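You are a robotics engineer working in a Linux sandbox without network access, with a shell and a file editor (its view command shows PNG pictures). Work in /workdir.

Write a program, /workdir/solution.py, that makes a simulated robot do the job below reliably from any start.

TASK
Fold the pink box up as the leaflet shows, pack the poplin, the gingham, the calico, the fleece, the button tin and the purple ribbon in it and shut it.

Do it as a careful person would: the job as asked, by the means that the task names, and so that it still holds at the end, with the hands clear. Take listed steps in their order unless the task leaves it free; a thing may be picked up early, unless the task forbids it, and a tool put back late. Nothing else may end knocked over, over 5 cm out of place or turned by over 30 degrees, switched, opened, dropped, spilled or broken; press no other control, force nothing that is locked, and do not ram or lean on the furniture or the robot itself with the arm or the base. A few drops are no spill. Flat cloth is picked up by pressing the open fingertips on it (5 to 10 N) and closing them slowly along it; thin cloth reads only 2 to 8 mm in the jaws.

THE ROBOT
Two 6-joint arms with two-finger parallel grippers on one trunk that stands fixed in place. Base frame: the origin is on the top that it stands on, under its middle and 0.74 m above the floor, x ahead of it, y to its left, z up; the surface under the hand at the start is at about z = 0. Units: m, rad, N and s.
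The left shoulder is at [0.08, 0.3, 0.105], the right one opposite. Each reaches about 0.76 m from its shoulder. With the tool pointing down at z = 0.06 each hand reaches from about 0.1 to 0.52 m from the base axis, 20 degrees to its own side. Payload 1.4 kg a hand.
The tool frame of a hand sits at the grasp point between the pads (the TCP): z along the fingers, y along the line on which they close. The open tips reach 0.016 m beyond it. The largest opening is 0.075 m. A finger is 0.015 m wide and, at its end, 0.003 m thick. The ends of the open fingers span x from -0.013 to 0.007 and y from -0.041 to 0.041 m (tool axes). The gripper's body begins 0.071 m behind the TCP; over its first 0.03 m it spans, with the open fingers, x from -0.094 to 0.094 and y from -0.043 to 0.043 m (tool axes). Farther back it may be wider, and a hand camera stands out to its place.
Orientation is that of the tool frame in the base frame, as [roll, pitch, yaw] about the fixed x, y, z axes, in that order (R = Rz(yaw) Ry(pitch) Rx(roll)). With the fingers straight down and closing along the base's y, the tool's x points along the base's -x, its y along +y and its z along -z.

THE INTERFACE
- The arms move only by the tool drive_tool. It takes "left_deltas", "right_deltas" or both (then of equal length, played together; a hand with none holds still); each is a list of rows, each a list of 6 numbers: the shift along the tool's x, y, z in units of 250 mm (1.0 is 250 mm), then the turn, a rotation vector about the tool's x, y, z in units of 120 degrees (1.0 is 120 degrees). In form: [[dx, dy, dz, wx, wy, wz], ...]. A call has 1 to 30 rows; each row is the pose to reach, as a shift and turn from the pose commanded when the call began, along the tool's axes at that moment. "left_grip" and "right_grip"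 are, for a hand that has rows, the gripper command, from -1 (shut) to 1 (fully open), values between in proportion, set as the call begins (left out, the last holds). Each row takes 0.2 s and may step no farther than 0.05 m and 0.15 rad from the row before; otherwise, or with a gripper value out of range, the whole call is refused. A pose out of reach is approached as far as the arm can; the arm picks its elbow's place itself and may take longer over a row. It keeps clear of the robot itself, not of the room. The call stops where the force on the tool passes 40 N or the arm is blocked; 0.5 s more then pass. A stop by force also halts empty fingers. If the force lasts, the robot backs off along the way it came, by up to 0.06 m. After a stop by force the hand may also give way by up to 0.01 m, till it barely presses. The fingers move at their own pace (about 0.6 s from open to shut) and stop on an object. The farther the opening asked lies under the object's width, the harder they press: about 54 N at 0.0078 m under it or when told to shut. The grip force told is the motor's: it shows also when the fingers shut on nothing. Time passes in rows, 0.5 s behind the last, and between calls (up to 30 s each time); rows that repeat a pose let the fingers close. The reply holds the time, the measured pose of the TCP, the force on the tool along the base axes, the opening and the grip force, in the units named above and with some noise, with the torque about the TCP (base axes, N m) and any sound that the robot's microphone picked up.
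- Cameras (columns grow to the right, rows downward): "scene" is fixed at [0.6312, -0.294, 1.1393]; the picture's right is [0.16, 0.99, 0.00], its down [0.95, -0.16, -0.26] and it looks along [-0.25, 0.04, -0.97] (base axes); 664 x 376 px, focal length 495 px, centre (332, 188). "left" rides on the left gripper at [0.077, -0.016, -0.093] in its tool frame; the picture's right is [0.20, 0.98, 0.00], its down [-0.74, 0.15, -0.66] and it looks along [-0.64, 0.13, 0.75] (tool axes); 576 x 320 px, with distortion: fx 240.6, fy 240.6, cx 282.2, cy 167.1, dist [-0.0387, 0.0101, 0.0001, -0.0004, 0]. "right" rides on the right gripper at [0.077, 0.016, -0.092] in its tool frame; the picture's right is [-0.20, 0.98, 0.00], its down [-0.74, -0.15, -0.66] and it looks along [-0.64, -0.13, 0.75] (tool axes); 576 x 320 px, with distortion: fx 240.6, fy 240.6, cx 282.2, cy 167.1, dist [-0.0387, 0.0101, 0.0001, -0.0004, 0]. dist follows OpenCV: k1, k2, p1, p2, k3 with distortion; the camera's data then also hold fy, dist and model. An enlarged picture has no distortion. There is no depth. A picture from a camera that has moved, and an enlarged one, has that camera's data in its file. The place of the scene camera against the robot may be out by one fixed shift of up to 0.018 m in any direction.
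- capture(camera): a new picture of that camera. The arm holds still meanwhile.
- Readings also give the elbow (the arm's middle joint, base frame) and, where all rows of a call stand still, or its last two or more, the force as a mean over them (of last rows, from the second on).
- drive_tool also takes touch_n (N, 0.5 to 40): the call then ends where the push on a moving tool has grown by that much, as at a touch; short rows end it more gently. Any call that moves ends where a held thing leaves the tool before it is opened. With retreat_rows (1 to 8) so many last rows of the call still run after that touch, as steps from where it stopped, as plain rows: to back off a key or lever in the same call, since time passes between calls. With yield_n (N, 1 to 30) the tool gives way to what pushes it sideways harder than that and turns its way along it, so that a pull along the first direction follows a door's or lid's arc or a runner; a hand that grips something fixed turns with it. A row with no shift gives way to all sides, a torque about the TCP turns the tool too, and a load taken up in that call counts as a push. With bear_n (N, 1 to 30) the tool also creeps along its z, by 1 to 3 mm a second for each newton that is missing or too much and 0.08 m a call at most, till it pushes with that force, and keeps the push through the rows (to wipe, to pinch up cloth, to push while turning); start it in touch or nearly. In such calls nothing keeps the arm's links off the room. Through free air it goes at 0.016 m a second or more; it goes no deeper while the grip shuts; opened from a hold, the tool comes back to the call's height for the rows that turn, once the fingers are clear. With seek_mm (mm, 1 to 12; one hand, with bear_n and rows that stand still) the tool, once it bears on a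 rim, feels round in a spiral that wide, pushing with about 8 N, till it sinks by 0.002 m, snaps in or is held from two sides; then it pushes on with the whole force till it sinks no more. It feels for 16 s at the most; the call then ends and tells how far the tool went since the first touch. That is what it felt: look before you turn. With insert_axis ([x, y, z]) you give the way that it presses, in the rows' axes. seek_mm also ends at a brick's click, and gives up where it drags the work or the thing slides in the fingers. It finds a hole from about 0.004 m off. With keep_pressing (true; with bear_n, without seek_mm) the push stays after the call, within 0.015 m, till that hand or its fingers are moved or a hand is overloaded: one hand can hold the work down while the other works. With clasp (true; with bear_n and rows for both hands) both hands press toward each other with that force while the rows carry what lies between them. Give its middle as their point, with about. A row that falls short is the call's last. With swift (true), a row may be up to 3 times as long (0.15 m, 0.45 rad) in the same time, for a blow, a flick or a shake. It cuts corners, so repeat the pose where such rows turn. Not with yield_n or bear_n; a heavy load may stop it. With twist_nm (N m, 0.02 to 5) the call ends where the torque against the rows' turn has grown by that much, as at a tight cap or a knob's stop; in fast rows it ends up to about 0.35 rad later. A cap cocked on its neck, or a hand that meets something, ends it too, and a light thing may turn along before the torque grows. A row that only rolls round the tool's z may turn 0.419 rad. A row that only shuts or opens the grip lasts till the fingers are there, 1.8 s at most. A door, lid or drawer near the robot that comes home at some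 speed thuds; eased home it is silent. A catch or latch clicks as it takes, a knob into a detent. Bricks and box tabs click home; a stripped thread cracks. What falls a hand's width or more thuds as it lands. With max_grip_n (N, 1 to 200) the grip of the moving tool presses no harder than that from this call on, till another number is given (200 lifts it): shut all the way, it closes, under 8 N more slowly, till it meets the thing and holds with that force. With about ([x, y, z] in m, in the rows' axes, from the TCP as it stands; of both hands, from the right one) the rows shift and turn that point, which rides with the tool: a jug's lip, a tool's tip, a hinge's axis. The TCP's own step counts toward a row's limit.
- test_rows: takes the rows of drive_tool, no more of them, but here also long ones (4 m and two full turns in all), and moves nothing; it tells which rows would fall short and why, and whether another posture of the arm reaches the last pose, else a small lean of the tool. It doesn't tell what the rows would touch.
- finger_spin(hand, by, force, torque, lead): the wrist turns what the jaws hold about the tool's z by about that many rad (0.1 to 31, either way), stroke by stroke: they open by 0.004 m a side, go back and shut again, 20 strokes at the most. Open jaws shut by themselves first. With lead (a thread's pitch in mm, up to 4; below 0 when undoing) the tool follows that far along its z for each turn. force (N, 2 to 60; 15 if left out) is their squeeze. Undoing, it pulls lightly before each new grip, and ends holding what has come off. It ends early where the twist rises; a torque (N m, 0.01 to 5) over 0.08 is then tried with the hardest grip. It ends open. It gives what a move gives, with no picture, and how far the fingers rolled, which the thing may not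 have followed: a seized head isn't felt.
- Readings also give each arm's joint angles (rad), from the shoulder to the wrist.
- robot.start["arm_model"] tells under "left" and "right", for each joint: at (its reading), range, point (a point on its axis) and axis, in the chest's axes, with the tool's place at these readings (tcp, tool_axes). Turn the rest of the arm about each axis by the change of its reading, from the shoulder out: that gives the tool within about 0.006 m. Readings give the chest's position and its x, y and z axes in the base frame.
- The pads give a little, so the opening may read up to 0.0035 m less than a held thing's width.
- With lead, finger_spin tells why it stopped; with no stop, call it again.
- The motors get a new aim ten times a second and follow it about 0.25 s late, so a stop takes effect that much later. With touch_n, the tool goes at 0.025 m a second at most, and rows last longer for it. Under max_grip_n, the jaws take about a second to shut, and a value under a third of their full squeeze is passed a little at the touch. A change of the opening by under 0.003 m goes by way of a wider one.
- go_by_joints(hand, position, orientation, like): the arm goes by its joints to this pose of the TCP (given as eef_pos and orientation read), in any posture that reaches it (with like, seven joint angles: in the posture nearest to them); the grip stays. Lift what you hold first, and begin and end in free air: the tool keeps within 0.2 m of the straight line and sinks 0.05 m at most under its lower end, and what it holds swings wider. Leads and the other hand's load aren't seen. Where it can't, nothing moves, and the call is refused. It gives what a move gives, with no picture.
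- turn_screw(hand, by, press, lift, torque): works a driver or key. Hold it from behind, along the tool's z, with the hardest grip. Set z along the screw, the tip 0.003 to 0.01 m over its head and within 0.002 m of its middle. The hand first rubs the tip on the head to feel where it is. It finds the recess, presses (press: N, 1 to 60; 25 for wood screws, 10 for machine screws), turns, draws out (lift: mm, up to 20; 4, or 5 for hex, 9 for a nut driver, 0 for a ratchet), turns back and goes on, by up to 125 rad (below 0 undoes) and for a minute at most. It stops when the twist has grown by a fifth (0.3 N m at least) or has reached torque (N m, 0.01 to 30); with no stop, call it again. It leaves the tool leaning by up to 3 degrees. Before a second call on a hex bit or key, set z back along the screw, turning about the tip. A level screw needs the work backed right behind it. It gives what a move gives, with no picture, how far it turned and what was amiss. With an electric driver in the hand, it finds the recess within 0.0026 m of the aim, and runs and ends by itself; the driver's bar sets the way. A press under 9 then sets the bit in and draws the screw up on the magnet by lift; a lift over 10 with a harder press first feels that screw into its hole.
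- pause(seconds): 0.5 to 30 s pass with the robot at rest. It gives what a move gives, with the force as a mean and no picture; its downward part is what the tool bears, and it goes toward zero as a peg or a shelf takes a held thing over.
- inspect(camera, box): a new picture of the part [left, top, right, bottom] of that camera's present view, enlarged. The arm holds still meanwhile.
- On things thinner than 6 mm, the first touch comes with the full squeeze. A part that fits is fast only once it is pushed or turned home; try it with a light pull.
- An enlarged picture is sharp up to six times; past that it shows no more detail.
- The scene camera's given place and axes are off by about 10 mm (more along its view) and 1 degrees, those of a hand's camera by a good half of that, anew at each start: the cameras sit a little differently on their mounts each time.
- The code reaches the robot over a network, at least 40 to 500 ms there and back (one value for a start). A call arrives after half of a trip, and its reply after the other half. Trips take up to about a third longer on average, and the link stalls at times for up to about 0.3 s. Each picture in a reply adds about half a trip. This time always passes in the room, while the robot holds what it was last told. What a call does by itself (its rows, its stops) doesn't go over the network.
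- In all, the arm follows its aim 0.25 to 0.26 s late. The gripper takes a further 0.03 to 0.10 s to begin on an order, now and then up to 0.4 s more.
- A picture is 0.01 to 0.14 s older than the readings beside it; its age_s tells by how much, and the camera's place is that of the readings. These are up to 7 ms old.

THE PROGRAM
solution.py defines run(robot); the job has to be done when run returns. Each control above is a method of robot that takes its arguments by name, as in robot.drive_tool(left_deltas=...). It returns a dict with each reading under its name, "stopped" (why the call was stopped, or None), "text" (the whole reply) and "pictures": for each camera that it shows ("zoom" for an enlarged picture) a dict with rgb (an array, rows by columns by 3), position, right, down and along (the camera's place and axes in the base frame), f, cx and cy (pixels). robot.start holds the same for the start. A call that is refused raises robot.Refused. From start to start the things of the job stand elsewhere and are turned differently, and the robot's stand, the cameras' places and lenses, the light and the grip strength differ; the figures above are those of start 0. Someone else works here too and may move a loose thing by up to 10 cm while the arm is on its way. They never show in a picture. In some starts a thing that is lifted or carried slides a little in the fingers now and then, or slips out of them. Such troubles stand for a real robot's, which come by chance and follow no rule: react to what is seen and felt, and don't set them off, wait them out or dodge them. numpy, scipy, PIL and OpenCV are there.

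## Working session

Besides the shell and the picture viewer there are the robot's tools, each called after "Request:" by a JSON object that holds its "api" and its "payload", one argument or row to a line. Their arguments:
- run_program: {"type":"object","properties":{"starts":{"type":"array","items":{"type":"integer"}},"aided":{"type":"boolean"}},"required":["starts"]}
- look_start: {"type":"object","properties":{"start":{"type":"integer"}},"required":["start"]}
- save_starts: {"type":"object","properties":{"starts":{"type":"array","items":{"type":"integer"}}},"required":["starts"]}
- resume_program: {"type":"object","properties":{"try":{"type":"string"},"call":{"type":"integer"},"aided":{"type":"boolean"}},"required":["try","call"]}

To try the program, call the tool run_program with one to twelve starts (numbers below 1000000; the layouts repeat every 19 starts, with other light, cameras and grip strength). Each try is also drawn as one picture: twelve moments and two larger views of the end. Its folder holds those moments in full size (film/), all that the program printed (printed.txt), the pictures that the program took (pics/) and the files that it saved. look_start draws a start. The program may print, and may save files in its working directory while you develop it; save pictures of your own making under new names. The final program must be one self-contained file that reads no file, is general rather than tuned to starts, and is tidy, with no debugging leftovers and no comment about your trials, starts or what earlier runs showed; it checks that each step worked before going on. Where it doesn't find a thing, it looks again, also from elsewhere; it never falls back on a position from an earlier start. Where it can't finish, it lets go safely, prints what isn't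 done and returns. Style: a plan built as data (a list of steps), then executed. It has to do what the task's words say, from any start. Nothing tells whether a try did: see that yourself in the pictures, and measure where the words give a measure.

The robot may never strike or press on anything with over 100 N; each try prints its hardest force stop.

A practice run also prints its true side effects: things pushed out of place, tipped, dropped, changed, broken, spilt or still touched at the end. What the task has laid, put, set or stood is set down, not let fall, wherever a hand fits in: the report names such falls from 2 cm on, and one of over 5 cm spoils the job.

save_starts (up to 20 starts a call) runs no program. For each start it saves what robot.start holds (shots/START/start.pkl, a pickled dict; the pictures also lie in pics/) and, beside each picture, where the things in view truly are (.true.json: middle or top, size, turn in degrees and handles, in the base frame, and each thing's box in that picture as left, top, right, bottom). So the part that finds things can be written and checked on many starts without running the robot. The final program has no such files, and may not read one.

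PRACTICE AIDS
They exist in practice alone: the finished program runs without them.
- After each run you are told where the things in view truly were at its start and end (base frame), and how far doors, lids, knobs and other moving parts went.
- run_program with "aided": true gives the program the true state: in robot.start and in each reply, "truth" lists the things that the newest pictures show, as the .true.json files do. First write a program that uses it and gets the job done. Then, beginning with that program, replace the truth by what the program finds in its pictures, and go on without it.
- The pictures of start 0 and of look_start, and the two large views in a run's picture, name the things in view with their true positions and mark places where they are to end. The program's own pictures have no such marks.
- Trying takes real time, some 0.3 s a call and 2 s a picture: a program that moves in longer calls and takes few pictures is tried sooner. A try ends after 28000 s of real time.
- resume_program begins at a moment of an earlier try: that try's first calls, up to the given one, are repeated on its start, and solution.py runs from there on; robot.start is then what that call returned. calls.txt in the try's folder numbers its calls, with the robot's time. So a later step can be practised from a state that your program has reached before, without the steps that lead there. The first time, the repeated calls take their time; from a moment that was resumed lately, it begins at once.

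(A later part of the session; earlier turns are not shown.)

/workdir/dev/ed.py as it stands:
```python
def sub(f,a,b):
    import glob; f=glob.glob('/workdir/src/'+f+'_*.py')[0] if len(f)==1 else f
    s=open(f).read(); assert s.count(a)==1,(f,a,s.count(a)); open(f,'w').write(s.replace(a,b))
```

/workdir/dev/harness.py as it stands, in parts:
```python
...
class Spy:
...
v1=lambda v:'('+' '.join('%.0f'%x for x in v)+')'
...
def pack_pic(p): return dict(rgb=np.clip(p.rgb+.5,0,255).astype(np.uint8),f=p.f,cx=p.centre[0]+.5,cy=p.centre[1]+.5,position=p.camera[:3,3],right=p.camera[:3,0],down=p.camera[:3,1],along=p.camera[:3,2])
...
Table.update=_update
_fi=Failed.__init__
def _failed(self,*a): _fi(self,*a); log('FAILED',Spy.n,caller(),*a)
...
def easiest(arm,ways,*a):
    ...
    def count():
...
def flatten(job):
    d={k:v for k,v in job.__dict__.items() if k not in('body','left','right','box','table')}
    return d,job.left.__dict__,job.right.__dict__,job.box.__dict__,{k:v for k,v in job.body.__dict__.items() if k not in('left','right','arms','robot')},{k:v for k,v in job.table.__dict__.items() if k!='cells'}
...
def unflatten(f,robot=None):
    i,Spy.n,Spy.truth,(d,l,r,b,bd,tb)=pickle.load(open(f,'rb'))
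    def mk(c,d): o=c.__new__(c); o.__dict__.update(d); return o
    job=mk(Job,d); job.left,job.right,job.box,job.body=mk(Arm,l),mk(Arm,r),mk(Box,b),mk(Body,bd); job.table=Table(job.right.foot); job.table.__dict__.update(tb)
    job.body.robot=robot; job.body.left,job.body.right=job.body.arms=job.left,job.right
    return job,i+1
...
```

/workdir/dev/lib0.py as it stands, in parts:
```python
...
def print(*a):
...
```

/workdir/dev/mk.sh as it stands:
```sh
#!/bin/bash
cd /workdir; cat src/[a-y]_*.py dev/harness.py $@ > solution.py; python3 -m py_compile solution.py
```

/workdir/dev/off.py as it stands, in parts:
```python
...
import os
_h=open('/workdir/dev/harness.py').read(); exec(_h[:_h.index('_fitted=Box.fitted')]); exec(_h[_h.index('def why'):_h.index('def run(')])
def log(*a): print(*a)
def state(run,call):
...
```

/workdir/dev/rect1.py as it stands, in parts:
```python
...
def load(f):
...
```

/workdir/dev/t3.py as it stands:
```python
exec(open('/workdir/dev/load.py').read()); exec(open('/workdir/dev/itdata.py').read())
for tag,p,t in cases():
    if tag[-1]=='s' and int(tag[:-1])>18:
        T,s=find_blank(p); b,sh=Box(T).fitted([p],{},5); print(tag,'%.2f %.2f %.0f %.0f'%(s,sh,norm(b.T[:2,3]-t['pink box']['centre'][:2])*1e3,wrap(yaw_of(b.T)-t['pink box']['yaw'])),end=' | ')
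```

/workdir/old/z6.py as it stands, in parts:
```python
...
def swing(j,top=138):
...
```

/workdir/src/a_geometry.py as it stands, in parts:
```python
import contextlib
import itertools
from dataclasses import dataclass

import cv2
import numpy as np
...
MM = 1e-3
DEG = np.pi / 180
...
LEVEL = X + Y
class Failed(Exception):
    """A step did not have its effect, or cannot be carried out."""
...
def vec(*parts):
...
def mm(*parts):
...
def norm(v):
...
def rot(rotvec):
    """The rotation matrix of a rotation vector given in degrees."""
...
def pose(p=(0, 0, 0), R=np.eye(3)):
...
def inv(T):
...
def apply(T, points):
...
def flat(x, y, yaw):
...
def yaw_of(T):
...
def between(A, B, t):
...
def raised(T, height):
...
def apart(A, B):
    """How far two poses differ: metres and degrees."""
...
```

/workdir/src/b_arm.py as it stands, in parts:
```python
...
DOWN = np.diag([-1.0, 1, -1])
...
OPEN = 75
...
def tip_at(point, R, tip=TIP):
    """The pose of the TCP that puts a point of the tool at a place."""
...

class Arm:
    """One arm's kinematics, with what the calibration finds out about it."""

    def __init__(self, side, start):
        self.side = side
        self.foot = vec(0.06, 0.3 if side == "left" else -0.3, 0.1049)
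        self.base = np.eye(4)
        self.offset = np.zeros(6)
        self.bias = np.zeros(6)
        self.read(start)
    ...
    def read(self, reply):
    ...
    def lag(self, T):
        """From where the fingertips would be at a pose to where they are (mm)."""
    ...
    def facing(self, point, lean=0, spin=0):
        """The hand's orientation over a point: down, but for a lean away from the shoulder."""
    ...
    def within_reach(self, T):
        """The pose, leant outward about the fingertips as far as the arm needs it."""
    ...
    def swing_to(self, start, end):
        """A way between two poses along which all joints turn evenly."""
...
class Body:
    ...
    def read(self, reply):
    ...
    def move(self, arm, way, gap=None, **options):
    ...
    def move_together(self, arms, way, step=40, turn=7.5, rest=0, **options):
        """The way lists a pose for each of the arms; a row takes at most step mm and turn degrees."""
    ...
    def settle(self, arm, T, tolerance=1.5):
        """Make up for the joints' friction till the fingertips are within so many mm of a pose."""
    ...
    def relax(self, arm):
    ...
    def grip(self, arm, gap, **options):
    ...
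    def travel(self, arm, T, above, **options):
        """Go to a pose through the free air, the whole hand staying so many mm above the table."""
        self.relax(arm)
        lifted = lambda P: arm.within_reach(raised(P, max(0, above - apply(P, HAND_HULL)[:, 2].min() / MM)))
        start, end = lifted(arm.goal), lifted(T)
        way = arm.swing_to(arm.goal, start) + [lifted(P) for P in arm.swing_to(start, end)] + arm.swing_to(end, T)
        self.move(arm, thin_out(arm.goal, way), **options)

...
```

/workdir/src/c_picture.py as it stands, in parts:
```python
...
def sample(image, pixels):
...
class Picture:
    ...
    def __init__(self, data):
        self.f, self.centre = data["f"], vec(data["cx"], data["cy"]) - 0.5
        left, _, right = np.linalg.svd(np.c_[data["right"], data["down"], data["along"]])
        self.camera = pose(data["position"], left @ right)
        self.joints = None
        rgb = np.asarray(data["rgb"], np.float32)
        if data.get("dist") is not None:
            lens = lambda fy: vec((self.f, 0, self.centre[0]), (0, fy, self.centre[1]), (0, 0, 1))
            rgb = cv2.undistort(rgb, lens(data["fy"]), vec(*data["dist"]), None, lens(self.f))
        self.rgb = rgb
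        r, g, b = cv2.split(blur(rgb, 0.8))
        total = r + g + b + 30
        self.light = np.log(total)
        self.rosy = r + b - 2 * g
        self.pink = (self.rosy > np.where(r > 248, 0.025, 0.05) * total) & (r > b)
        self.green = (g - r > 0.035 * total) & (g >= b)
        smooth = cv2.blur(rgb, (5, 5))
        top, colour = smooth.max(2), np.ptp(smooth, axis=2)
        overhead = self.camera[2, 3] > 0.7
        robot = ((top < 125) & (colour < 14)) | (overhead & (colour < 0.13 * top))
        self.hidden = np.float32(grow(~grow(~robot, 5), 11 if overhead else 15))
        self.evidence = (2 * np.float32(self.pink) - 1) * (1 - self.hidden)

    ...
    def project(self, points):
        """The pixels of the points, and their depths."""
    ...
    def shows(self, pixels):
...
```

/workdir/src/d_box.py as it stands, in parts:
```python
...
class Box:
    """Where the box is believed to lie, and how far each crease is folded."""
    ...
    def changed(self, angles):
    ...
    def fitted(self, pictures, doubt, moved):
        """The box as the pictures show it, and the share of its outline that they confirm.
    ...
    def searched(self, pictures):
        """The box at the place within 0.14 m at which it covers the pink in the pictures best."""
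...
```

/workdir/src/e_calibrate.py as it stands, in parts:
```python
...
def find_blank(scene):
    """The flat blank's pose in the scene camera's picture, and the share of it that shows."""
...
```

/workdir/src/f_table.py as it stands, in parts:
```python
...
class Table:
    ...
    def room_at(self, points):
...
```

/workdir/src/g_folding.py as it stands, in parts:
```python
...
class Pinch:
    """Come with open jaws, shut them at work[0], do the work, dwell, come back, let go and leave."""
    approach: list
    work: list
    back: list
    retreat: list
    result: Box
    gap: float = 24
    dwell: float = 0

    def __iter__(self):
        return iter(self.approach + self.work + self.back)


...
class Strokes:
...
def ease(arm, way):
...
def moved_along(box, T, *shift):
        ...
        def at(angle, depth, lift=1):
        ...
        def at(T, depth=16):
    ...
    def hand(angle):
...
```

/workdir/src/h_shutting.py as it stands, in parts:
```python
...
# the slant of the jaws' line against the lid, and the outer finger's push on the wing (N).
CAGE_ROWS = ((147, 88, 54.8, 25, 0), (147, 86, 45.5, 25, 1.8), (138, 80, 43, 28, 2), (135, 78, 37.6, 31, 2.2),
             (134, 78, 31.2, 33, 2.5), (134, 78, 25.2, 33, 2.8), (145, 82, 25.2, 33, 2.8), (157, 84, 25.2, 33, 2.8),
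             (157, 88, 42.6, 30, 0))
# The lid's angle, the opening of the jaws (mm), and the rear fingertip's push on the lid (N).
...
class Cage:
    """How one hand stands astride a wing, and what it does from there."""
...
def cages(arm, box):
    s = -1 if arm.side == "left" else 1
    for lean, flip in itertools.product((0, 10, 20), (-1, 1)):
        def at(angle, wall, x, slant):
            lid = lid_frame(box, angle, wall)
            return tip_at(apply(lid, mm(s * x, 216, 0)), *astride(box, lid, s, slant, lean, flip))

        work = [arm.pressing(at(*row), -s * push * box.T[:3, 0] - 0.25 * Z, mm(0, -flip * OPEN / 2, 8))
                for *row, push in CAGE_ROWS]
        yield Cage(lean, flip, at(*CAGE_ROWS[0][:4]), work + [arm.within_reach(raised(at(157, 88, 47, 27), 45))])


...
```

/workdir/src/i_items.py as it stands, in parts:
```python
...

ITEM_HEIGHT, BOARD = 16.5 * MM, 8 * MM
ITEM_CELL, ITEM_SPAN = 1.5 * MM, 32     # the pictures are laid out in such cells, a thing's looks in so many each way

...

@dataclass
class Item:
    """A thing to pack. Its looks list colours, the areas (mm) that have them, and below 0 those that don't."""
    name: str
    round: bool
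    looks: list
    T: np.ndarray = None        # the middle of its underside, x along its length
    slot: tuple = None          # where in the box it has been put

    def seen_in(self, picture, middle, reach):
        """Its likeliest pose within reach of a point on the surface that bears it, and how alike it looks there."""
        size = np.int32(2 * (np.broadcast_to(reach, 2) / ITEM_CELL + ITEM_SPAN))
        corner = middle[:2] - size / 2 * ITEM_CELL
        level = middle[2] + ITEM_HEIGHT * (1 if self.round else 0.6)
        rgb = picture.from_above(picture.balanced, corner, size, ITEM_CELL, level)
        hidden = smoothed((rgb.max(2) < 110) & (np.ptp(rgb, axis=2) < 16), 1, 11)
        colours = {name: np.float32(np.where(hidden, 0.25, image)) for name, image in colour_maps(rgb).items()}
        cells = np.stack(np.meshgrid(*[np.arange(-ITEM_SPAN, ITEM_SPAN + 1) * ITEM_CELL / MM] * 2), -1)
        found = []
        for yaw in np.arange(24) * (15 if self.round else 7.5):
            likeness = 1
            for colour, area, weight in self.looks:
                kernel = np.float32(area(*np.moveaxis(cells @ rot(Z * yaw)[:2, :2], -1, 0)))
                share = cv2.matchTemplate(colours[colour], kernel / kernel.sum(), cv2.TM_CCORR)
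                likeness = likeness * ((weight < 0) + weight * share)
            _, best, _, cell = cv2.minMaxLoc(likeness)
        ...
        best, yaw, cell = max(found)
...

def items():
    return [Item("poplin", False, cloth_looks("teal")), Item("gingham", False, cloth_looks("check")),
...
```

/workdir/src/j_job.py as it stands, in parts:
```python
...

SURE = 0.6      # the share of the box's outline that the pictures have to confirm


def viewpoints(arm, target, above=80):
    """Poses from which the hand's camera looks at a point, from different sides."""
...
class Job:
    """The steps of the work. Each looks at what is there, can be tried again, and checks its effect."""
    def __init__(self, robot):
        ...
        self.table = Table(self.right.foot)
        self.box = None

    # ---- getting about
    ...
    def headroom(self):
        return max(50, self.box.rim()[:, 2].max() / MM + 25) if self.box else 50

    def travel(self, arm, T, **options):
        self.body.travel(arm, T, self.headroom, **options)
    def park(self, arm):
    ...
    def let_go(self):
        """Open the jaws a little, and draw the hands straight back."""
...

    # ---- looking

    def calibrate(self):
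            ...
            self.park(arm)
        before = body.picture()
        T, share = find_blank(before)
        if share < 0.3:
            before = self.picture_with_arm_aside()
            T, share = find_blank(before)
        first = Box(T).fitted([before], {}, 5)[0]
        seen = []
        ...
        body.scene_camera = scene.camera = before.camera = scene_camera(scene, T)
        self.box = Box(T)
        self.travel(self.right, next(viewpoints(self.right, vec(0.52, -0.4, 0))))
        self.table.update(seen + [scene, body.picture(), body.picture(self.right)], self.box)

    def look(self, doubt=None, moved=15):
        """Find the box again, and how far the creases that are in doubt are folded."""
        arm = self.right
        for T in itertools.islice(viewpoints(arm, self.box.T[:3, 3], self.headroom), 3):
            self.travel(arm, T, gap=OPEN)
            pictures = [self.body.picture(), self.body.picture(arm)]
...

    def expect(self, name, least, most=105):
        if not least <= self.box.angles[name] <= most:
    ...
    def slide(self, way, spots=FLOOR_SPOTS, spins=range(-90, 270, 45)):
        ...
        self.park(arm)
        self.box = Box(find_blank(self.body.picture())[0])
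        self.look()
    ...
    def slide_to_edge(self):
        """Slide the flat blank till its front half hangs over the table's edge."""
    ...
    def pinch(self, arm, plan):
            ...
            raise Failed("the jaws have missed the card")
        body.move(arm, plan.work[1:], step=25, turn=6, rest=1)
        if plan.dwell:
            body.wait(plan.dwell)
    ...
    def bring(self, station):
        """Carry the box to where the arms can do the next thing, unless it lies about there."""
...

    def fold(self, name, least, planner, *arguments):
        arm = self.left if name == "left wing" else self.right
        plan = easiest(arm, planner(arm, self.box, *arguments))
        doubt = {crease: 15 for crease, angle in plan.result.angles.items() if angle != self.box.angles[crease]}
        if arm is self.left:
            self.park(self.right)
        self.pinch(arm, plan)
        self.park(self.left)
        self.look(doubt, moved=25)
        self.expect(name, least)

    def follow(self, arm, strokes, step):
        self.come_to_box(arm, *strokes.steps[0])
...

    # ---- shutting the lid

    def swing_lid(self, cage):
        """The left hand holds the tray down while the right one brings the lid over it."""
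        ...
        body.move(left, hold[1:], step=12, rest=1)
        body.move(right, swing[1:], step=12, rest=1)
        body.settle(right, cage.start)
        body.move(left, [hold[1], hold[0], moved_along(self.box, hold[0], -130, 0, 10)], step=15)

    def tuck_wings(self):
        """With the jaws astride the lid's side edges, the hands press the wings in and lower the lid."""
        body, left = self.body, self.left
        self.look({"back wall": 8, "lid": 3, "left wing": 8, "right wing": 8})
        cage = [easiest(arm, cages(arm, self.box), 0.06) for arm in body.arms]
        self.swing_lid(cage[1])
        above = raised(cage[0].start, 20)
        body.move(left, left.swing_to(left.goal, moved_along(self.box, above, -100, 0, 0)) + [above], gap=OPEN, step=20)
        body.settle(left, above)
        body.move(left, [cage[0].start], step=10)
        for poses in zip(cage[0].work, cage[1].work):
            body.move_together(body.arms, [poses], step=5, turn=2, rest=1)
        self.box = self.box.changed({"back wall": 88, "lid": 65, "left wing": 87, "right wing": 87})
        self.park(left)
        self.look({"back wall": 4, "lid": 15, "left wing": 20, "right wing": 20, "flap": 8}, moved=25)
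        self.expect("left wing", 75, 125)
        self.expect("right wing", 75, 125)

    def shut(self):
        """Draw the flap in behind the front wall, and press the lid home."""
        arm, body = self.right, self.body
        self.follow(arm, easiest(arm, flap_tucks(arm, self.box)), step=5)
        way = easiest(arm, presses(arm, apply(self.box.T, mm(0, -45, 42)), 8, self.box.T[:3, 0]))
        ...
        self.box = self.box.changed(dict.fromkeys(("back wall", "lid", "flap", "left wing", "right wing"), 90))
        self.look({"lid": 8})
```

```bash
cd /workdir && cp -r src old/src2 && cat >> src/i_items.py <<'E'
def layouts(things):
    """The ways left to share out the box (mm): two stacks of cloth side by side, and the round things next to them."""
    for side, stacks, row in itertools.product((-58, 58), sorted(set(itertools.permutations((0, 0, 1, 1))))[::-1],
                                               ((-22, 34), (34, -22))):
        slots = [(-side * s, 5, 3 + 16 * stacks[:i].count(s)) for i, s in enumerate(stacks)] + [(side, y, 3) for y in row]
        if all(thing.slot in (None, slot) for thing, slot in zip(things, slots)):
            yield slots


@dataclass
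class Transfer:
    above: np.ndarray
    grasp: np.ndarray
    carry: list
    place: np.ndarray

    def __iter__(self):
        return iter([self.grasp, self.place, self.above] + self.carry)


def transfers(arm, box, thing, goal):
    """Take a thing across its width, and carry it level to a goal, just over the box's walls."""
    rim = box.rim()
    rim = rim[rim[:, 2] > 0.03]
    spins = (0, 35, -35, 70, -70) if thing.round else (0, 180)
    for lean, *turns in itertools.product((0, 10, -10, 20, -20, 30, -30, 40, -40), spins, spins):
        hold = tip_at(Z * (4 + 6 * abs(np.sin(lean * DEG))) * MM, rot(-Y * lean) @ DOWN)
        start, end = [pose(T[:3, 3], (arm.facing(T[:3, 3]) @ DOWN if thing.round else T[:3, :3]) @ rot(Z * turn))
                      for T, turn in zip((thing.T, goal), turns)]
        if ease(arm, [start @ hold, end @ hold]) > 0:
            way = [between(start, end, t) for t in np.linspace(0, 1, 8)]
            carry = [raised(T, 51 - T[2, 3] / MM) @ hold for T in way]
            if min(hand_clearance(T, rim, 56) for T in [start @ hold, end @ hold] + carry) > 2 * MM:
                yield Transfer(carry[0], start @ hold, carry, end @ hold)


E
python3 - <<'E'
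exec(open('/workdir/dev/ed.py').read())
sub('c','np.where(r > 248, 0.025, 0.05)','np.interp(r, (215, 245), (0.05, 0.022))')
sub('b','''class Arm:
''','''def hand_clearance(T, points, gap):
    """Roughly how far the nearest of the points is from a hand."""
    x, y, z = (apply(inv(T), points) / MM).T
    fingers = (z - 16, x - 7, 0.7 * (0.9 * z - 21 - x), -96 - x, abs(y) - gap / 2 - np.interp(z, (-50, -12, 16), (23, 6, 3)))
    wrist = (z + 88, abs(x) - 105, abs(y) - 45)
    return min(np.max(fingers, 0).min(), np.max(wrist, 0).min()) * MM


class Arm:
''')
sub('b','''        self.relax(arm)
        lifted = lambda''','''        self.relax(arm)
        if (apart(arm.goal, T) < vec(0.025, 15)).all():
            return self.move(arm, [T], **options)
        lifted = lambda''')
s=open('src/i_items.py').read().replace('class Item','class Thing').replace('Item(','Thing(').replace('def items()','def things_to_pack()').replace('ITEM_HEIGHT','THING_HEIGHT').replace('ITEM_CELL','VIEW_CELL').replace('ITEM_SPAN','THING_SPAN'); open('src/i_items.py','w').write(s)
sub('dev/it3.py','items()','things_to_pack()')

sub('h','''CAGE_ROWS = ((147, 88, 54.8, 25, 0), (147, 86, 45.5, 25, 1.8), (138, 80, 43, 28, 2), (135, 78, 37.6, 31, 2.2),
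             (134, 78, 31.2, 33, 2.5), (134, 78, 25.2, 33, 2.8), (145, 82, 25.2, 33, 2.8), (157, 84, 25.2, 33, 2.8),
             (157, 88, 42.6, 30, 0))''','''CAGE_ROWS = ((147, 88, 54.8, 25, 0), (145, 86, 45.5, 25, 1.8), (132, 80, 43, 28, 2), (127, 77, 37.6, 31, 2.2),
             (126, 77, 31.2, 33, 2.5), (126, 77, 25.2, 33, 2.8), (140, 80, 25.2, 33, 2.8), (150, 83, 25.2, 33, 2.8),
             (157, 84, 25.2, 33, 2.8), (157, 88, 42.6, 30, 0))''')
sub('h','''    work: list

    def __iter__(self):
        return iter([raised(self.start, 30)] + self.work[:-1])''','''    work: list
    retreat: list

    def __iter__(self):
        return iter([raised(self.start, 30)] + self.work)''')
sub('h','''        yield Cage(lean, flip, at(*CAGE_ROWS[0][:4]), work + [arm.within_reach(raised(at(157, 88, 47, 27), 45))])''',
'''        retreat = [arm.within_reach(moved_along(box, at(157, 88, 47, 27), s * out, 0, 40)) for out in (0, 100)]
        yield Cage(lean, flip, at(*CAGE_ROWS[0][:4]), work, retreat)''')

sub('j','''        self.box = None
''','''        self.things = things_to_pack()
        self.box = None
        self.before = None      # the box as it was when it was last seen
        self.doubt = {}         # by how many degrees the creases that were worked since then may be off
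''')
sub('j','''        return max(50, self.box.rim()[:, 2].max() / MM + 25) if self.box else 50
''','''        """The height (mm) above which a hand is clear of the box, however its creases have come to rest."""
        if not self.box:
            return 50
        boxes = [self.box.changed({name: self.box.angles[name] + k * spread for name, spread in self.doubt.items()})
                 for k in (-2, -1, 0, 1)]
        return max(25, *(box.rim()[:, 2].max() / MM for box in boxes + [self.before])) + 25
''')
sub('j','''        before = body.picture()
        T, share = find_blank(before)
        if share < 0.3:
            before = self.picture_with_arm_aside()
            T, share = find_blank(before)
''','''        before = body.picture()
        T = find_blank(before)[0]
''')
sub('j','''        self.box = Box(T)
        self.travel(self.right, next''','''        self.box = self.before = Box(T)
        self.travel(self.right, next''')
s=open('src/j_job.py').read()
a,b=s.index('    def look('),s.index('    def expect(')
s=s[:a]+'''    def look(self):
        """Find the box again, and how far the creases that are in doubt are folded."""
        arm = self.right
        for T in itertools.islice(viewpoints(arm, self.box.T[:3, 3], self.headroom), 3):
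            self.travel(arm, T, gap=OPEN)
            pictures = [self.body.picture(), self.body.picture(arm)]
            box, share = self.box.fitted(pictures, self.doubt, 20)
            if share < SURE:
                guesses = [self.box, self.before, self.box.searched(pictures), self.before.searched(pictures)]
                box, share = max((guess.fitted(pictures, self.doubt, 20) for guess in guesses), key=lambda fit: fit[1])
            if share >= LIKELY:
                self.box, self.before, self.doubt = box, box, {}
                return
        raise Failed("the box is not to be seen as it should be")

    def check_box(self, picture):
        """Make sure that the box has stayed where it was while a hand was on its way."""
        box, share = self.box.fitted([self.body.picture(), picture], {}, 15)
        shift, turn = apart(box.T, self.box.T)
        if shift > 7 * MM or turn > 3 or share < LIKELY / 2:
            raise Failed("the box has moved")

    def come_to_box(self, arm, T, gap):
        self.travel(arm, T, gap=gap)
        self.check_box(self.body.picture(arm))

'''+s[b:]
s=s.replace('''SURE = 0.6      # the share of the box's outline that the pictures have to confirm
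''','''SURE, LIKELY = 0.65, 0.45       # shares of the box's outline that the pictures confirm
ALIKE = 0.4                     # how much like itself a thing has to look
''')
s=s.replace("self.box = Box(find_blank(self.body.picture())[0])","self.box = self.box.at(find_blank(self.body.picture())[0])")
s=s.replace('''        body.move(arm, plan.work[1:], step=25, turn=6, rest=1)
''','''        self.doubt = {name: 15 for name, angle in plan.result.angles.items() if angle != self.box.angles[name]}
        body.move(arm, plan.work[1:], step=25, turn=6, rest=1)
''')
a,b=s.index('    def fold('),s.index('    def follow(')
s=s[:a]+'''    def fold(self, name, least, planner, *arguments):
        """Fold a crease so far that it comes to rest at the least angle or more."""
        arm = self.left if name == "left wing" else self.right
        if self.box.angles[name] < least:
            plan = easiest(arm, planner(arm, self.box, *arguments))
            self.park(self.other(arm))
            self.pinch(arm, plan)
            self.look()
        self.expect(name, least)

'''+s[b:]
s=s.replace('''        arm = self.right
        for T in itertools.islice(viewpoints''','''        arm = self.right
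        self.park(self.left)
        for T in itertools.islice(viewpoints''')
s=s.replace('''    def travel(self, arm, T, **options):''','''    def other(self, arm):
        return self.left if arm is self.right else self.right

    def travel(self, arm, T, **options):''')
s=s.replace('''    # ---- shutting the lid
''','''    # ---- packing

    def bearing(self, thing, picture, point):
        """The height of what a thing lies on: the box's floor or a cloth in it, the bare mat, or else the board."""
        local = apply(inv(self.box.T), point) / MM
        if (abs(local[:2]) < (100, 70)).all():
            under = [other.slot for other in self.things if other.slot and not other.round and other is not thing]
            return max([3] + [z + 16 for x, _, z in under if abs(x - local[0]) < 25]) * MM
        pixels = picture.project(np.array([point * LEVEL + rot(Z * a) @ mm(48, 0, 0) for a in range(0, 360, 10)]))[0]
        mat = picture.green & (picture.light < np.median(picture.light[picture.green]) + 0.25)
        return 0 if sample(np.float32(mat), pixels).sum() > 0.6 * picture.shows(pixels).sum() else BOARD

    def sight(self, thing, picture, middle, reach):
        """Note where a thing lies, if the picture shows it within reach of a point."""
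        T, likeness = thing.seen_in(picture, middle, reach)
        if likeness > ALIKE / 2:
            T, likeness = thing.seen_in(picture, vec(*T[:2, 3], self.bearing(thing, picture, T[:3, 3])), 0.025)
        if likeness > ALIKE:
            thing.T = T
        return likeness > ALIKE

    def find_things(self):
        """Look for the things whose place isn't known: from above, then with the hands all over the table."""
        def pictures():
            for arm in self.body.arms:
                self.park(arm)
            yield self.body.picture(), vec(0.32, 0, BOARD), (0.22, 0.4)
            for view, y, x in itertools.product((0, 1, 2), (0.12, 0.25, 0, -0.15), (0.36, 0.24)):
                arm = self.left if y > -0.1 else self.right
                for T in itertools.islice(viewpoints(arm, vec(x, y, 0), self.headroom), view, view + 1):
                    self.park(self.other(arm))
                    self.travel(arm, T, gap=OPEN)
                    yield self.body.picture(arm), vec(x, y, BOARD), 0.15

        search = pictures()
        while missing := [thing for thing in self.things if thing.T is None]:
            view = next(search, None)
            if not view:
                raise Failed(f"the {missing[0].name} is nowhere to be seen")
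            for thing in missing:
                self.sight(thing, *view)

    def carrier(self, thing, goal):
        """The arm that can take a thing to a goal, if there is one."""
        return next((arm for arm in (self.right, self.left)
                     if any(ease(arm, way) > 0.06 for way in transfers(arm, self.box, thing, goal))), None)

    def in_box(self, slot):
        return self.box.T @ pose(mm(*slot), rot(Z * 90))

    def pick(self, arm, thing, goal):
        """Take hold of a thing where the hand's own camera sees it from right above."""
        body = self.body
        self.park(self.other(arm))
        self.travel(arm, easiest(arm, transfers(arm, self.box, thing, goal)).above, gap=OPEN)
        expected, thing.T = thing.T, None
        if not self.sight(thing, body.picture(arm), expected[:3, 3], 0.11) or apart(expected, thing.T)[0] > 0.03:
            raise Failed(f"the {thing.name} is not where it was seen")
        plan = easiest(arm, transfers(arm, self.box, thing, goal))
        self.travel(arm, plan.above, gap=62, rest=1)
        body.settle(arm, plan.above)
        body.move(arm, [plan.grasp], step=12, rest=1)
        body.settle(arm, plan.grasp, 3)
        body.grip(arm, 0, max_grip_n=25)
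        if not 36 < arm.gap < 48:
            raise Failed(f"the jaws have missed the {thing.name}")
        return plan

    def set_down(self, arm, T, above):
        self.body.move(arm, [T], step=10, rest=1)
        self.body.grip(arm, 51, max_grip_n=200)
        self.body.move(arm, [above], step=15)

    def transfer(self, arm, thing, goal):
        body = self.body
        plan = self.pick(arm, thing, goal)
        source, thing.T, over = thing.T, None, plan.carry[-1]
        body.move(arm, plan.carry[:1], step=15, rest=1)
        body.move(arm, plan.carry[1:], step=25, rest=1)
        body.settle(arm, over, 2)
        picture = body.picture(arm)
        try:
            self.check_box(picture)
        except Failed:
            body.move(arm, plan.carry[::-1], step=25, rest=1)
            self.set_down(arm, plan.grasp, plan.above)
            thing.T = source
            raise
        held = (arm.now @ inv(plan.place) @ goal)[:3, 3]
        T, likeness = thing.seen_in(picture, held, 0.025)
        slid = (T[:3, 3] - held) * (likeness > ALIKE and norm(T[:3, 3] - held) > 5 * MM)
        body.move(arm, [pose(-slid) @ over])
        self.set_down(arm, pose(-slid) @ plan.place, over)
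        body.grip(arm, OPEN)
        if not self.sight(thing, body.picture(arm), goal[:3, 3], 0.06) or apart(goal, thing.T)[0] > 0.012:
            raise Failed(f"the {thing.name} does not lie where it was put")

    def pass_on(self, thing, goal):
        """Put a thing on the bare mat, at a place from which a hand can take it on to a goal."""
        places = [flat(x, y, yaw) for x in np.arange(0.2, 0.42, 0.04) for y in np.arange(-0.1, 0.2, 0.04) for yaw in (0, 60, 120)]
        for place in sorted(places, key=lambda place: apart(place, goal)[0]):
            others = np.vstack([self.box.rim()] + [other.T[:3, 3] for other in self.things])
            if min(self.table.room_at(place[None, :3, 3])[0] + 0.025, norm((others - place[:3, 3]) * LEVEL).min()) > 0.07:
                arm = self.carrier(thing, place)
                if arm and self.carrier(dataclasses.replace(thing, T=place), goal):
                    return self.transfer(arm, thing, place)
        raise Failed(f"the {thing.name} is out of reach")

    def pack(self, name):
        thing = next(thing for thing in self.things if thing.name == name)
        self.find_things()
        carrier = functools.cache(lambda i, slot: self.carrier(self.things[i], self.in_box(slot)))
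        first = self.things.index(thing)
        slot = min(layouts(self.things), key=lambda slots: sum(not carrier(i, slots[i]) for i in range(first, 6)))[first]
        if not carrier(first, slot):
            self.pass_on(thing, self.in_box(slot))
        self.transfer(self.carrier(thing, self.in_box(slot)) or self.right, thing, self.in_box(slot))
        thing.slot = slot

    # ---- shutting the lid
''')
a,b=s.index('    def tuck_wings('),s.index('    def shut(')
s=s[:a]+'''    def tuck_wings(self):
        """With the jaws astride the lid's side edges, the hands press the wings in and lower the lid."""
        body, left = self.body, self.left
        self.doubt = {"back wall": 8, "lid": 3, "left wing": 8, "right wing": 8}
        self.look()
        cage = [easiest(arm, cages(arm, self.box), 0.06) for arm in body.arms]
        self.swing_lid(cage[1])
        above = raised(cage[0].start, 20)
        body.move(left, left.swing_to(left.goal, moved_along(self.box, above, -100, 0, 0)) + [above], gap=OPEN, step=20)
        body.settle(left, above)
        body.move(left, [cage[0].start], step=10)
        rows = list(zip(cage[0].work, cage[1].work))
        body.move_together(body.arms, rows[:-2], step=5, turn=2, rest=1)
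        blocked = max(arm.lag(arm.goal)[2] for arm in body.arms) > 5
        body.move_together(body.arms, rows[:1] if blocked else rows[-2:], step=5, turn=2, rest=1)
        body.move_together(body.arms, zip(cage[0].retreat, cage[1].retreat), step=10)
        self.box = self.box.changed({"back wall": 45, "lid": 25} if blocked else
                                    {"back wall": 88, "lid": 65, "left wing": 87, "right wing": 87})
        self.look()
        self.expect("lid", 50)

'''+s[b:]
s=s.replace('''        body.move(right, swing[1:], step=12, rest=1)
''','''        self.doubt = {"back wall": 12, "lid": 20, "left wing": 15, "right wing": 15}
        body.move(right, swing[1:], step=12, rest=1)
''')
s=s.replace('''        self.look({"lid": 8})''','''        self.doubt = {"lid": 8}
        self.look()
        self.expect("lid", 85)''')
open('src/j_job.py','w').write(s)
sub('a','''import contextlib
import itertools
from dataclasses import dataclass
''','''import contextlib
import functools
import itertools
from dataclasses import dataclass, replace
''')
sub('j','dataclasses.replace','replace')
sub('i','''@dataclass
class Thing''','''@dataclass(eq=False)
class Thing''')
sub('dev/harness.py',"if k not in('body','left','right','box','table')}","if k not in('body','left','right','box','table','before','things')}; d['things']=[(t.T,t.slot) for t in job.things]")
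sub('dev/harness.py',"    job.body.robot=robot; job.body.left","    job.before=job.box; job.doubt={}; job.things=things_to_pack()\n    for t,(T,sl) in zip(job.things,d.get('things',())): t.T,t.slot=T,sl\n    job.body.robot=robot; job.body.left")
sub('dev/harness.py',"_fi=Failed.__init__",'''_si=Thing.seen_in
def _seen(self,picture,middle,reach):
    T,l=_si(self,picture,middle,reach); t=Spy.truth.get(self.name)
    log('  see' if np.max(reach)<.03 else '   .see',Spy.n,self.name,'%.2f'%l,v1(T[:3,3]*1e3),'%.0f'%yaw_of(T),'d',v1((T[:3,3]-middle)[:2]*1e3),'| T',t and (v1(vec(*t['centre'])*1e3),t['yaw'],t['tilt']))
    pickle.dump((self.name,pack_pic(picture),middle,reach,T,l,t),open('see_%04d_%s.pkl'%(Spy.n,self.name[:3]),'wb')); return T,l
Thing.seen_in=_seen
_fi=Failed.__init__''')
E
cat > src/k_plan.py <<'E'
# ---------------------------------------------------------------- the plan

# Where the box has to lie for the arms to reach their work: x, y and its turn.
AT_EDGE = "half over the table's edge"
FOR_SIDES = (0.41, -0.33, 90)
FOR_FRONT = (0.35, -0.39, 185)
FOR_BACK_EARS = (0.38, -0.33, 150)
FOR_BACK_WALL = (0.421, -0.308, 138)
BETWEEN_ARMS = (0.31, -0.17, 268)

# What is to be done, where the box lies for it, the step that does it, and that step's arguments.
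PLAN = [
    ("find the blank", None, Job.calibrate),
    ("lift the left side", AT_EDGE, Job.fold, "left side", 45, side_lifts, "left side"),
    ("lift the right side", AT_EDGE, Job.fold, "right side", 45, side_lifts, "right side"),
    ("fold the left side up", FOR_SIDES, Job.fold, "left side", 80, side_folds, "left side"),
    ("fold the right side up", FOR_SIDES, Job.fold, "right side", 80, side_folds, "right side"),
    ("turn the right front ear in", FOR_FRONT, Job.fold, "right front ear", 75, ear_folds, "right front ear"),
    ("turn the left front ear in", FOR_FRONT, Job.fold, "left front ear", 75, ear_folds, "left front ear"),
    ("lift the front wall", FOR_FRONT, Job.fold, "front wall", 15, front_wall_bends),
    ("fold the front wall up", FOR_FRONT, Job.fold, "front wall", 38, front_wall_folds),
    ("bend the front wall over", FOR_FRONT, Job.fold, "wall top", 20, wall_top_folds),
    ("roll the front wall in", FOR_FRONT, Job.roll),
    ("lock the front wall", FOR_FRONT, Job.seat_wall),
    ("turn the right back ear in", FOR_BACK_EARS, Job.fold, "right back ear", 75, ear_folds, "right back ear"),
    ("turn the left back ear in", FOR_BACK_EARS, Job.fold, "left back ear", 75, ear_folds, "left back ear"),
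    ("raise the back wall", FOR_BACK_WALL, Job.fold, "back wall", 28, back_wall_bends),
    ("fold the flap", FOR_BACK_WALL, Job.fold, "flap", 78, lid_edge_folds, "flap", 150, 15),
    ("fold the right wing", BETWEEN_ARMS, Job.fold, "right wing", 38, lid_edge_folds, "right wing", 97, 1),
    ("fold the left wing", BETWEEN_ARMS, Job.fold, "left wing", 38, lid_edge_folds, "left wing", 97, 1),
    ("pack the poplin", BETWEEN_ARMS, Job.pack, "poplin"),
    ("pack the gingham", BETWEEN_ARMS, Job.pack, "gingham"),
    ("pack the calico", BETWEEN_ARMS, Job.pack, "calico"),
    ("pack the fleece", BETWEEN_ARMS, Job.pack, "fleece"),
    ("pack the button tin", BETWEEN_ARMS, Job.pack, "button tin"),
    ("pack the purple ribbon", BETWEEN_ARMS, Job.pack, "purple ribbon"),
    ("tuck the lid's wings in", BETWEEN_ARMS, Job.tuck_wings),
    ("shut the lid", None, Job.shut),
]
ATTEMPTS = 5


def carry_out(job, place, action, *arguments):
    """Do one step of the plan; after a failure, let go, look at what there is now and try again."""
    for attempt in range(ATTEMPTS):
        try:
            if attempt:
                job.recover()
            if place is AT_EDGE:
                job.slide_to_edge()
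            elif place:
                job.bring(place)
            return action(job, *arguments)
        except Failed:
            if attempt == ATTEMPTS - 1:
                raise


E
python3 - <<'E'
exec(open('/workdir/dev/ed.py').read())
sub('j','''    # ---- looking
''','''    def recover(self):
        self.let_go()
        if self.box:
            self.doubt = {name: 25 for name in self.doubt}
            self.look()

    # ---- looking
''')
E
cat > dev/x.py <<'E'
FIRST=18; ATTEMPTS=2
E
dev/mk.sh dev/x.py; python3 dev/t3.py | tr '|' '\n' | grep 27s
cat > dev/t4.py <<'E'
exec(open('/workdir/dev/off.py').read()); exec(open('/workdir/dev/itdata.py').read())
j=state('079',553)
for s in range(19):
    T={}
    for f in glob.glob(f'/workdir/shots/{s}/pics/*.true.json')+glob.glob(f'/workdir/shots/{s+19}/pics/*.true.json'):
        d=json.load(open(f)); d=d if isinstance(d,list) else d['things']
        for t in d: T[t['name']]=t
    if not all(g in T for g in G): print(s,'missing'); continue
    c=np.mean([T[g]['centre'] for g in G],0); yaw=np.median([T[g]['yaw'] for g in G]); ext=.11*(abs(np.cos(yaw*DEG))+abs(np.sin(yaw*DEG)))
    j.box=j.box.at(flat(.31,min(-.17,c[1]-ext-.125),268)); t0=time.time()
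    for t in j.things: t.T=flat(*T[t.name]['centre'][:2],T[t.name]['yaw'])@pose(mm(8,0,8))
    car=functools.cache(lambda i,slot:j.carrier(j.things[i],j.in_box(slot)))
    sl=min(layouts(j.things),key=lambda sl:sum(not car(i,sl[i]) for i in range(6))); t1=time.time()-t0
    def info(i):
        a=car(i,sl[i])
        if not a: return 'NONE'
        w=easiest(a,transfers(a,j.box,j.things[i],j.in_box(sl[i]))); return '%s%4d l%2.0f c%2.0f'%(a.side[0],sl[i][0],np.arccos(min(1,-w.grasp[2,2]))/DEG,min(99,hand_clearance(w.grasp,j.box.rim(),62)*1e3))
    print(s,'%.2f'%j.box.T[1,3],' | '.join(info(i) for i in range(6)),'%.1fs'%t1)
E
python3 dev/t4.py
```

```text
 27s 0.20 0.56 12 1 
0 -0.18 r  58 l30 c99 | l   0 l40 c99 | r  58 l 0 c66 | r   0 l20 c73 | r -58 l 0 c34 | r -58 l10 c12 0.5s
1 -0.22 r  58 l10 c49 | r  58 l 0 c42 | r   0 l10 c70 | r   0 l 0 c70 | r -58 l10 c98 | r -58 l10 c67 0.4s
2 -0.18 r  58 l30 c47 | r  58 l10 c18 | r   0 l10 c76 | r   0 l 0 c63 | r -58 l 0 c75 | r -58 l10 c36 0.3s
3 -0.19 r  58 l10 c42 | r  58 l 0 c24 | r   0 l20 c92 | r   0 l 0 c80 | r -58 l30 c70 | r -58 l10 c73 0.6s
4 -0.17 r  58 l 0 c75 | r  58 l20 c99 | r   0 l10 c49 | r   0 l30 c81 | r -58 l10 c49 | r -58 l30 c63 0.5s
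5 -0.17 r  58 l10 c99 | r  58 l30 c99 | r   0 l 0 c85 | r   0 l10 c82 | r -58 l 0 c23 | r -58 l10 c21 0.4s
6 -0.17 r  58 l20 c99 | r  58 l40 c99 | r   0 l10 c84 | r   0 l30 c77 | r -58 l 0 c61 | r -58 l20 c37 0.5s
7 -0.17 l -58 l20 c99 | l -58 l20 c99 | r   0 l20 c87 | l   0 l30 c99 | r  58 l 0 c75 | r  58 l10 c49 0.8s
8 -0.17 r  58 l 0 c75 | r  58 l20 c99 | r   0 l20 c35 | r   0 l40 c73 | r -58 l30 c48 | r -58 l40 c88 1.1s
9 -0.28 r   0 l20 c99 | r  58 l 0 c99 | r  58 l20 c95 | r   0 l 0 c98 | r -58 l 0 c54 | r -58 l10 c27 0.4s
10 -0.21 r  58 l10 c59 | r  58 l 0 c48 | r   0 l10 c68 | r   0 l 0 c69 | r -58 l 0 c90 | r -58 l10 c58 0.3s
11 -0.21 r  58 l 0 c41 | r  58 l 0 c75 | r   0 l 0 c59 | r   0 l 0 c87 | r -58 l20 c58 | r -58 l20 c99 0.4s
12 -0.28 r  58 l 0 c61 | r  58 l 0 c44 | r   0 l 0 c99 | r   0 l10 c99 | r -58 l 0 c99 | r -58 l10 c99 0.2s
13 -0.23 NONE | r  58 l10 c99 | r   0 l 0 c99 | r   0 l10 c99 | r -58 l 0 c43 | r -58 l10 c49 0.3s
14 -0.17 r   0 l40 c51 | r  58 l10 c49 | r  58 l40 c81 | r   0 l10 c56 | r -58 l40 c99 | r -58 l20 c87 1.1s
15 -0.17 l   0 l30 c99 | l   0 l30 c99 | r  58 l 0 c81 | r  58 l 0 c60 | r -58 l 0 c75 | r -58 l10 c42 0.4s
16 -0.17 r  58 l 0 c28 | r  58 l 0 c70 | l   0 l30 c88 | l   0 l30 c99 | r -58 l30 c62 | r -58 l30 c87 0.9s
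17 -0.23 r  58 l10 c53 | r  58 l 0 c42 | r   0 l10 c70 | r   0 l 0 c71 | r -58 l10 c96 | r -58 l10 c54 0.3s
18 -0.17 r  58 l 0 c75 | r  58 l10 c89 | r   0 l 0 c75 | r   0 l20 c75 | r -58 l10 c49 | r -58 l20 c60 0.4s
```

```bash
cd /workdir && python3 - <<'E'
exec(open('/workdir/dev/ed.py').read())
sub('j','''        """The arm that can take a thing to a goal, if there is one."""
        return next((arm for arm in (self.right, self.left)
                     if any(ease(arm, way) > 0.06 for way in transfers(arm, self.box, thing, goal))), None)
''','''        """The arm that takes a thing to a goal with the least lean of its hand, and that lean: 90 if neither can."""
        leans = [(arm, next((abs(way.lean) for way in transfers(arm, self.box, thing, goal) if ease(arm, way) > 0.08), 90))
                 for arm in (self.right, self.left)]
        return min(leans, key=lambda pair: pair[1])
''')
sub('j','''                arm = self.carrier(thing, place)
                if arm and self.carrier(replace(thing, T=place), goal):
''','''                arm, lean = self.carrier(thing, place)
                if lean < 90 and self.carrier(replace(thing, T=place), goal)[1] < 30:
''')
sub('j','''        carrier = functools.cache(lambda i, slot: self.carrier(self.things[i], self.in_box(slot)))
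        first = self.things.index(thing)
        slot = min(layouts(self.things), key=lambda slots: sum(not carrier(i, slots[i]) for i in range(first, 6)))[first]
        if not carrier(first, slot):
            self.pass_on(thing, self.in_box(slot))
        self.transfer(self.carrier(thing, self.in_box(slot)) or self.right, thing, self.in_box(slot))
''','''        lean = functools.cache(lambda i, slot: self.carrier(self.things[i], self.in_box(slot))[1])
        rest = range(self.things.index(thing), len(self.things))
        slot = min(layouts(self.things), key=lambda slots: sum(lean(i, slots[i]) ** 2 for i in rest))[rest[0]]
        goal = self.in_box(slot)
        if lean(rest[0], slot) == 90:
            self.pass_on(thing, goal)
        self.transfer(self.carrier(thing, goal)[0], thing, goal)
''')
sub('i','''class Transfer:
''','''class Transfer:
    lean: float
''')
sub('i','Transfer(carry[0]','Transfer(lean, carry[0]')
E
dev/mk.sh dev/x.py
```

```text
(no output)
```

Request:
{"api": "resume_program", "payload": {
  "try": "079_start0",
  "call": 553,
  "aided": true
}}

```text
start 0: the program ran to its end; ended at 1650 s after 185 calls; force stops 0; side effects: kit box left dust is still touched; picture: runs/081_start0/film.png
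truly, at the start (base frame, m): pink box middle [0.357, -0.29, 0.002], turned -179.0 degrees; poplin middle [0.311, 0.153, 0.016], turned -5.0 degrees; pink box inside top [0.357, -0.292, 0.003], turned -179.0 degrees; gingham middle [0.421, 0.137, 0.016], turned -10.0 degrees; calico middle [0.3, 0.076, 0.016], turned -11.0 degrees; fleece middle [0.411, 0.06, 0.016], turned -6.0 degrees; button tin middle [0.296, -0.003, 0.017], turned -8.0 degrees; purple ribbon middle [0.395, -0.016, 0.017], turned -8.0 degrees; pink box left side middle [0.479, -0.289, 0.002], turned to 0.0 degrees (shut 90.0, open 0.0); pink box back wall middle [0.358, -0.382, 0.002], turned to -0.0 degrees (shut 90.0, open 0.0); pink box front wall middle [0.356, -0.199, 0.002], turned to -0.0 degrees (shut 90.0, open 0.0); pink box left back ear middle [0.479, -0.379, 0.002], turned to 0.0 degrees (shut 90.0, open 0.0); pink box left front ear middle [0.477, -0.197, 0.002], turned to 0.0 degrees (shut 90.0, open 0.0); pink box wall top middle [0.356, -0.176, 0.002], turned to -0.0 degrees (shut 90.0, open 0.0); pink box inner wall middle [0.356, -0.154, 0.002], turned to 0.0 degrees (shut 90.0, open 0.0); pink box right side middle [0.236, -0.292, 0.002], turned to 0.0 degrees (shut 90.0, open 0.0)
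truly, at the end (base frame, m): pink box middle [0.303, -0.164, 0.002], turned -91.0 degrees; poplin middle [0.303, -0.104, 0.011], turned 1.0 degrees; pink box inside top [0.305, -0.164, 0.003], turned -91.0 degrees; gingham middle [0.302, -0.105, 0.027], turned -1.0 degrees; calico middle [0.306, -0.162, 0.011], turned 174.0 degrees; fleece middle [0.294, -0.157, 0.027], turned -2.0 degrees; button tin middle [0.277, -0.222, 0.012], turned -43.0 degrees; purple ribbon middle [0.337, -0.224, 0.012], turned -36.0 degrees; pink box left side middle [0.305, -0.062, 0.021], turned to 88.2 degrees (shut 90.0, open 0.0); pink box left back ear middle [0.374, -0.086, 0.022], turned to 87.4 degrees (shut 90.0, open 0.0); pink box left lid wing middle [0.416, -0.063, 0.097], turned to 63.6 degrees (shut 90.0, open 0.0); pink box back wall middle [0.389, -0.166, 0.014], turned to 40.8 degrees (shut 90.0, open 0.0); pink box wall top middle [0.234, -0.163, 0.041], turned to 81.6 degrees (shut 90.0, open 0.0); pink box inner wall middle [0.238, -0.163, 0.022], turned to 97.2 degrees (shut 90.0, open 0.0); pink box lid middle [0.426, -0.167, 0.09], turned to 30.3 degrees (shut 90.0, open 0.0); goods board middle [0.356, 0.068, 0.004], turned -8.0 degrees
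truly, parts that move: pink box left side turns from 90 (shut) to 0 (open) degrees: 0 at the start, 0 to 88.5 on the way, 88.2 at the end; pink box back wall turns from 90 (shut) to 0 (open) degrees: -0 at the start, -0 to 49.7 on the way, 40.8 at the end; pink box front wall turns from 90 (shut) to 0 (open) degrees: -0 at the start, -0 to 89.3 on the way, 89.3 at the end; pink box left back ear turns from 90 (shut) to 0 (open) degrees: 0 at the start, 0 to 91 on the way, 87.4 at the end; pink box left front ear turns from 90 (shut) to 0 (open) degrees: 0 at the start, 0 to 89.8 on the way, 89.8 at the end; pink box wall top turns from 90 (shut) to 0 (open) degrees: -0 at the start, -0 to 81.6 on the way, 81.6 at the end; pink box inner wall turns from 90 (shut) to 0 (open) degrees: 0 at the start, 0 to 97.3 on the way, 97.2 at the end; pink box right side turns from 90 (shut) to 0 (open) degrees: 0 at the start, 0 to 88.5 on the way, 88.2 at the end
```

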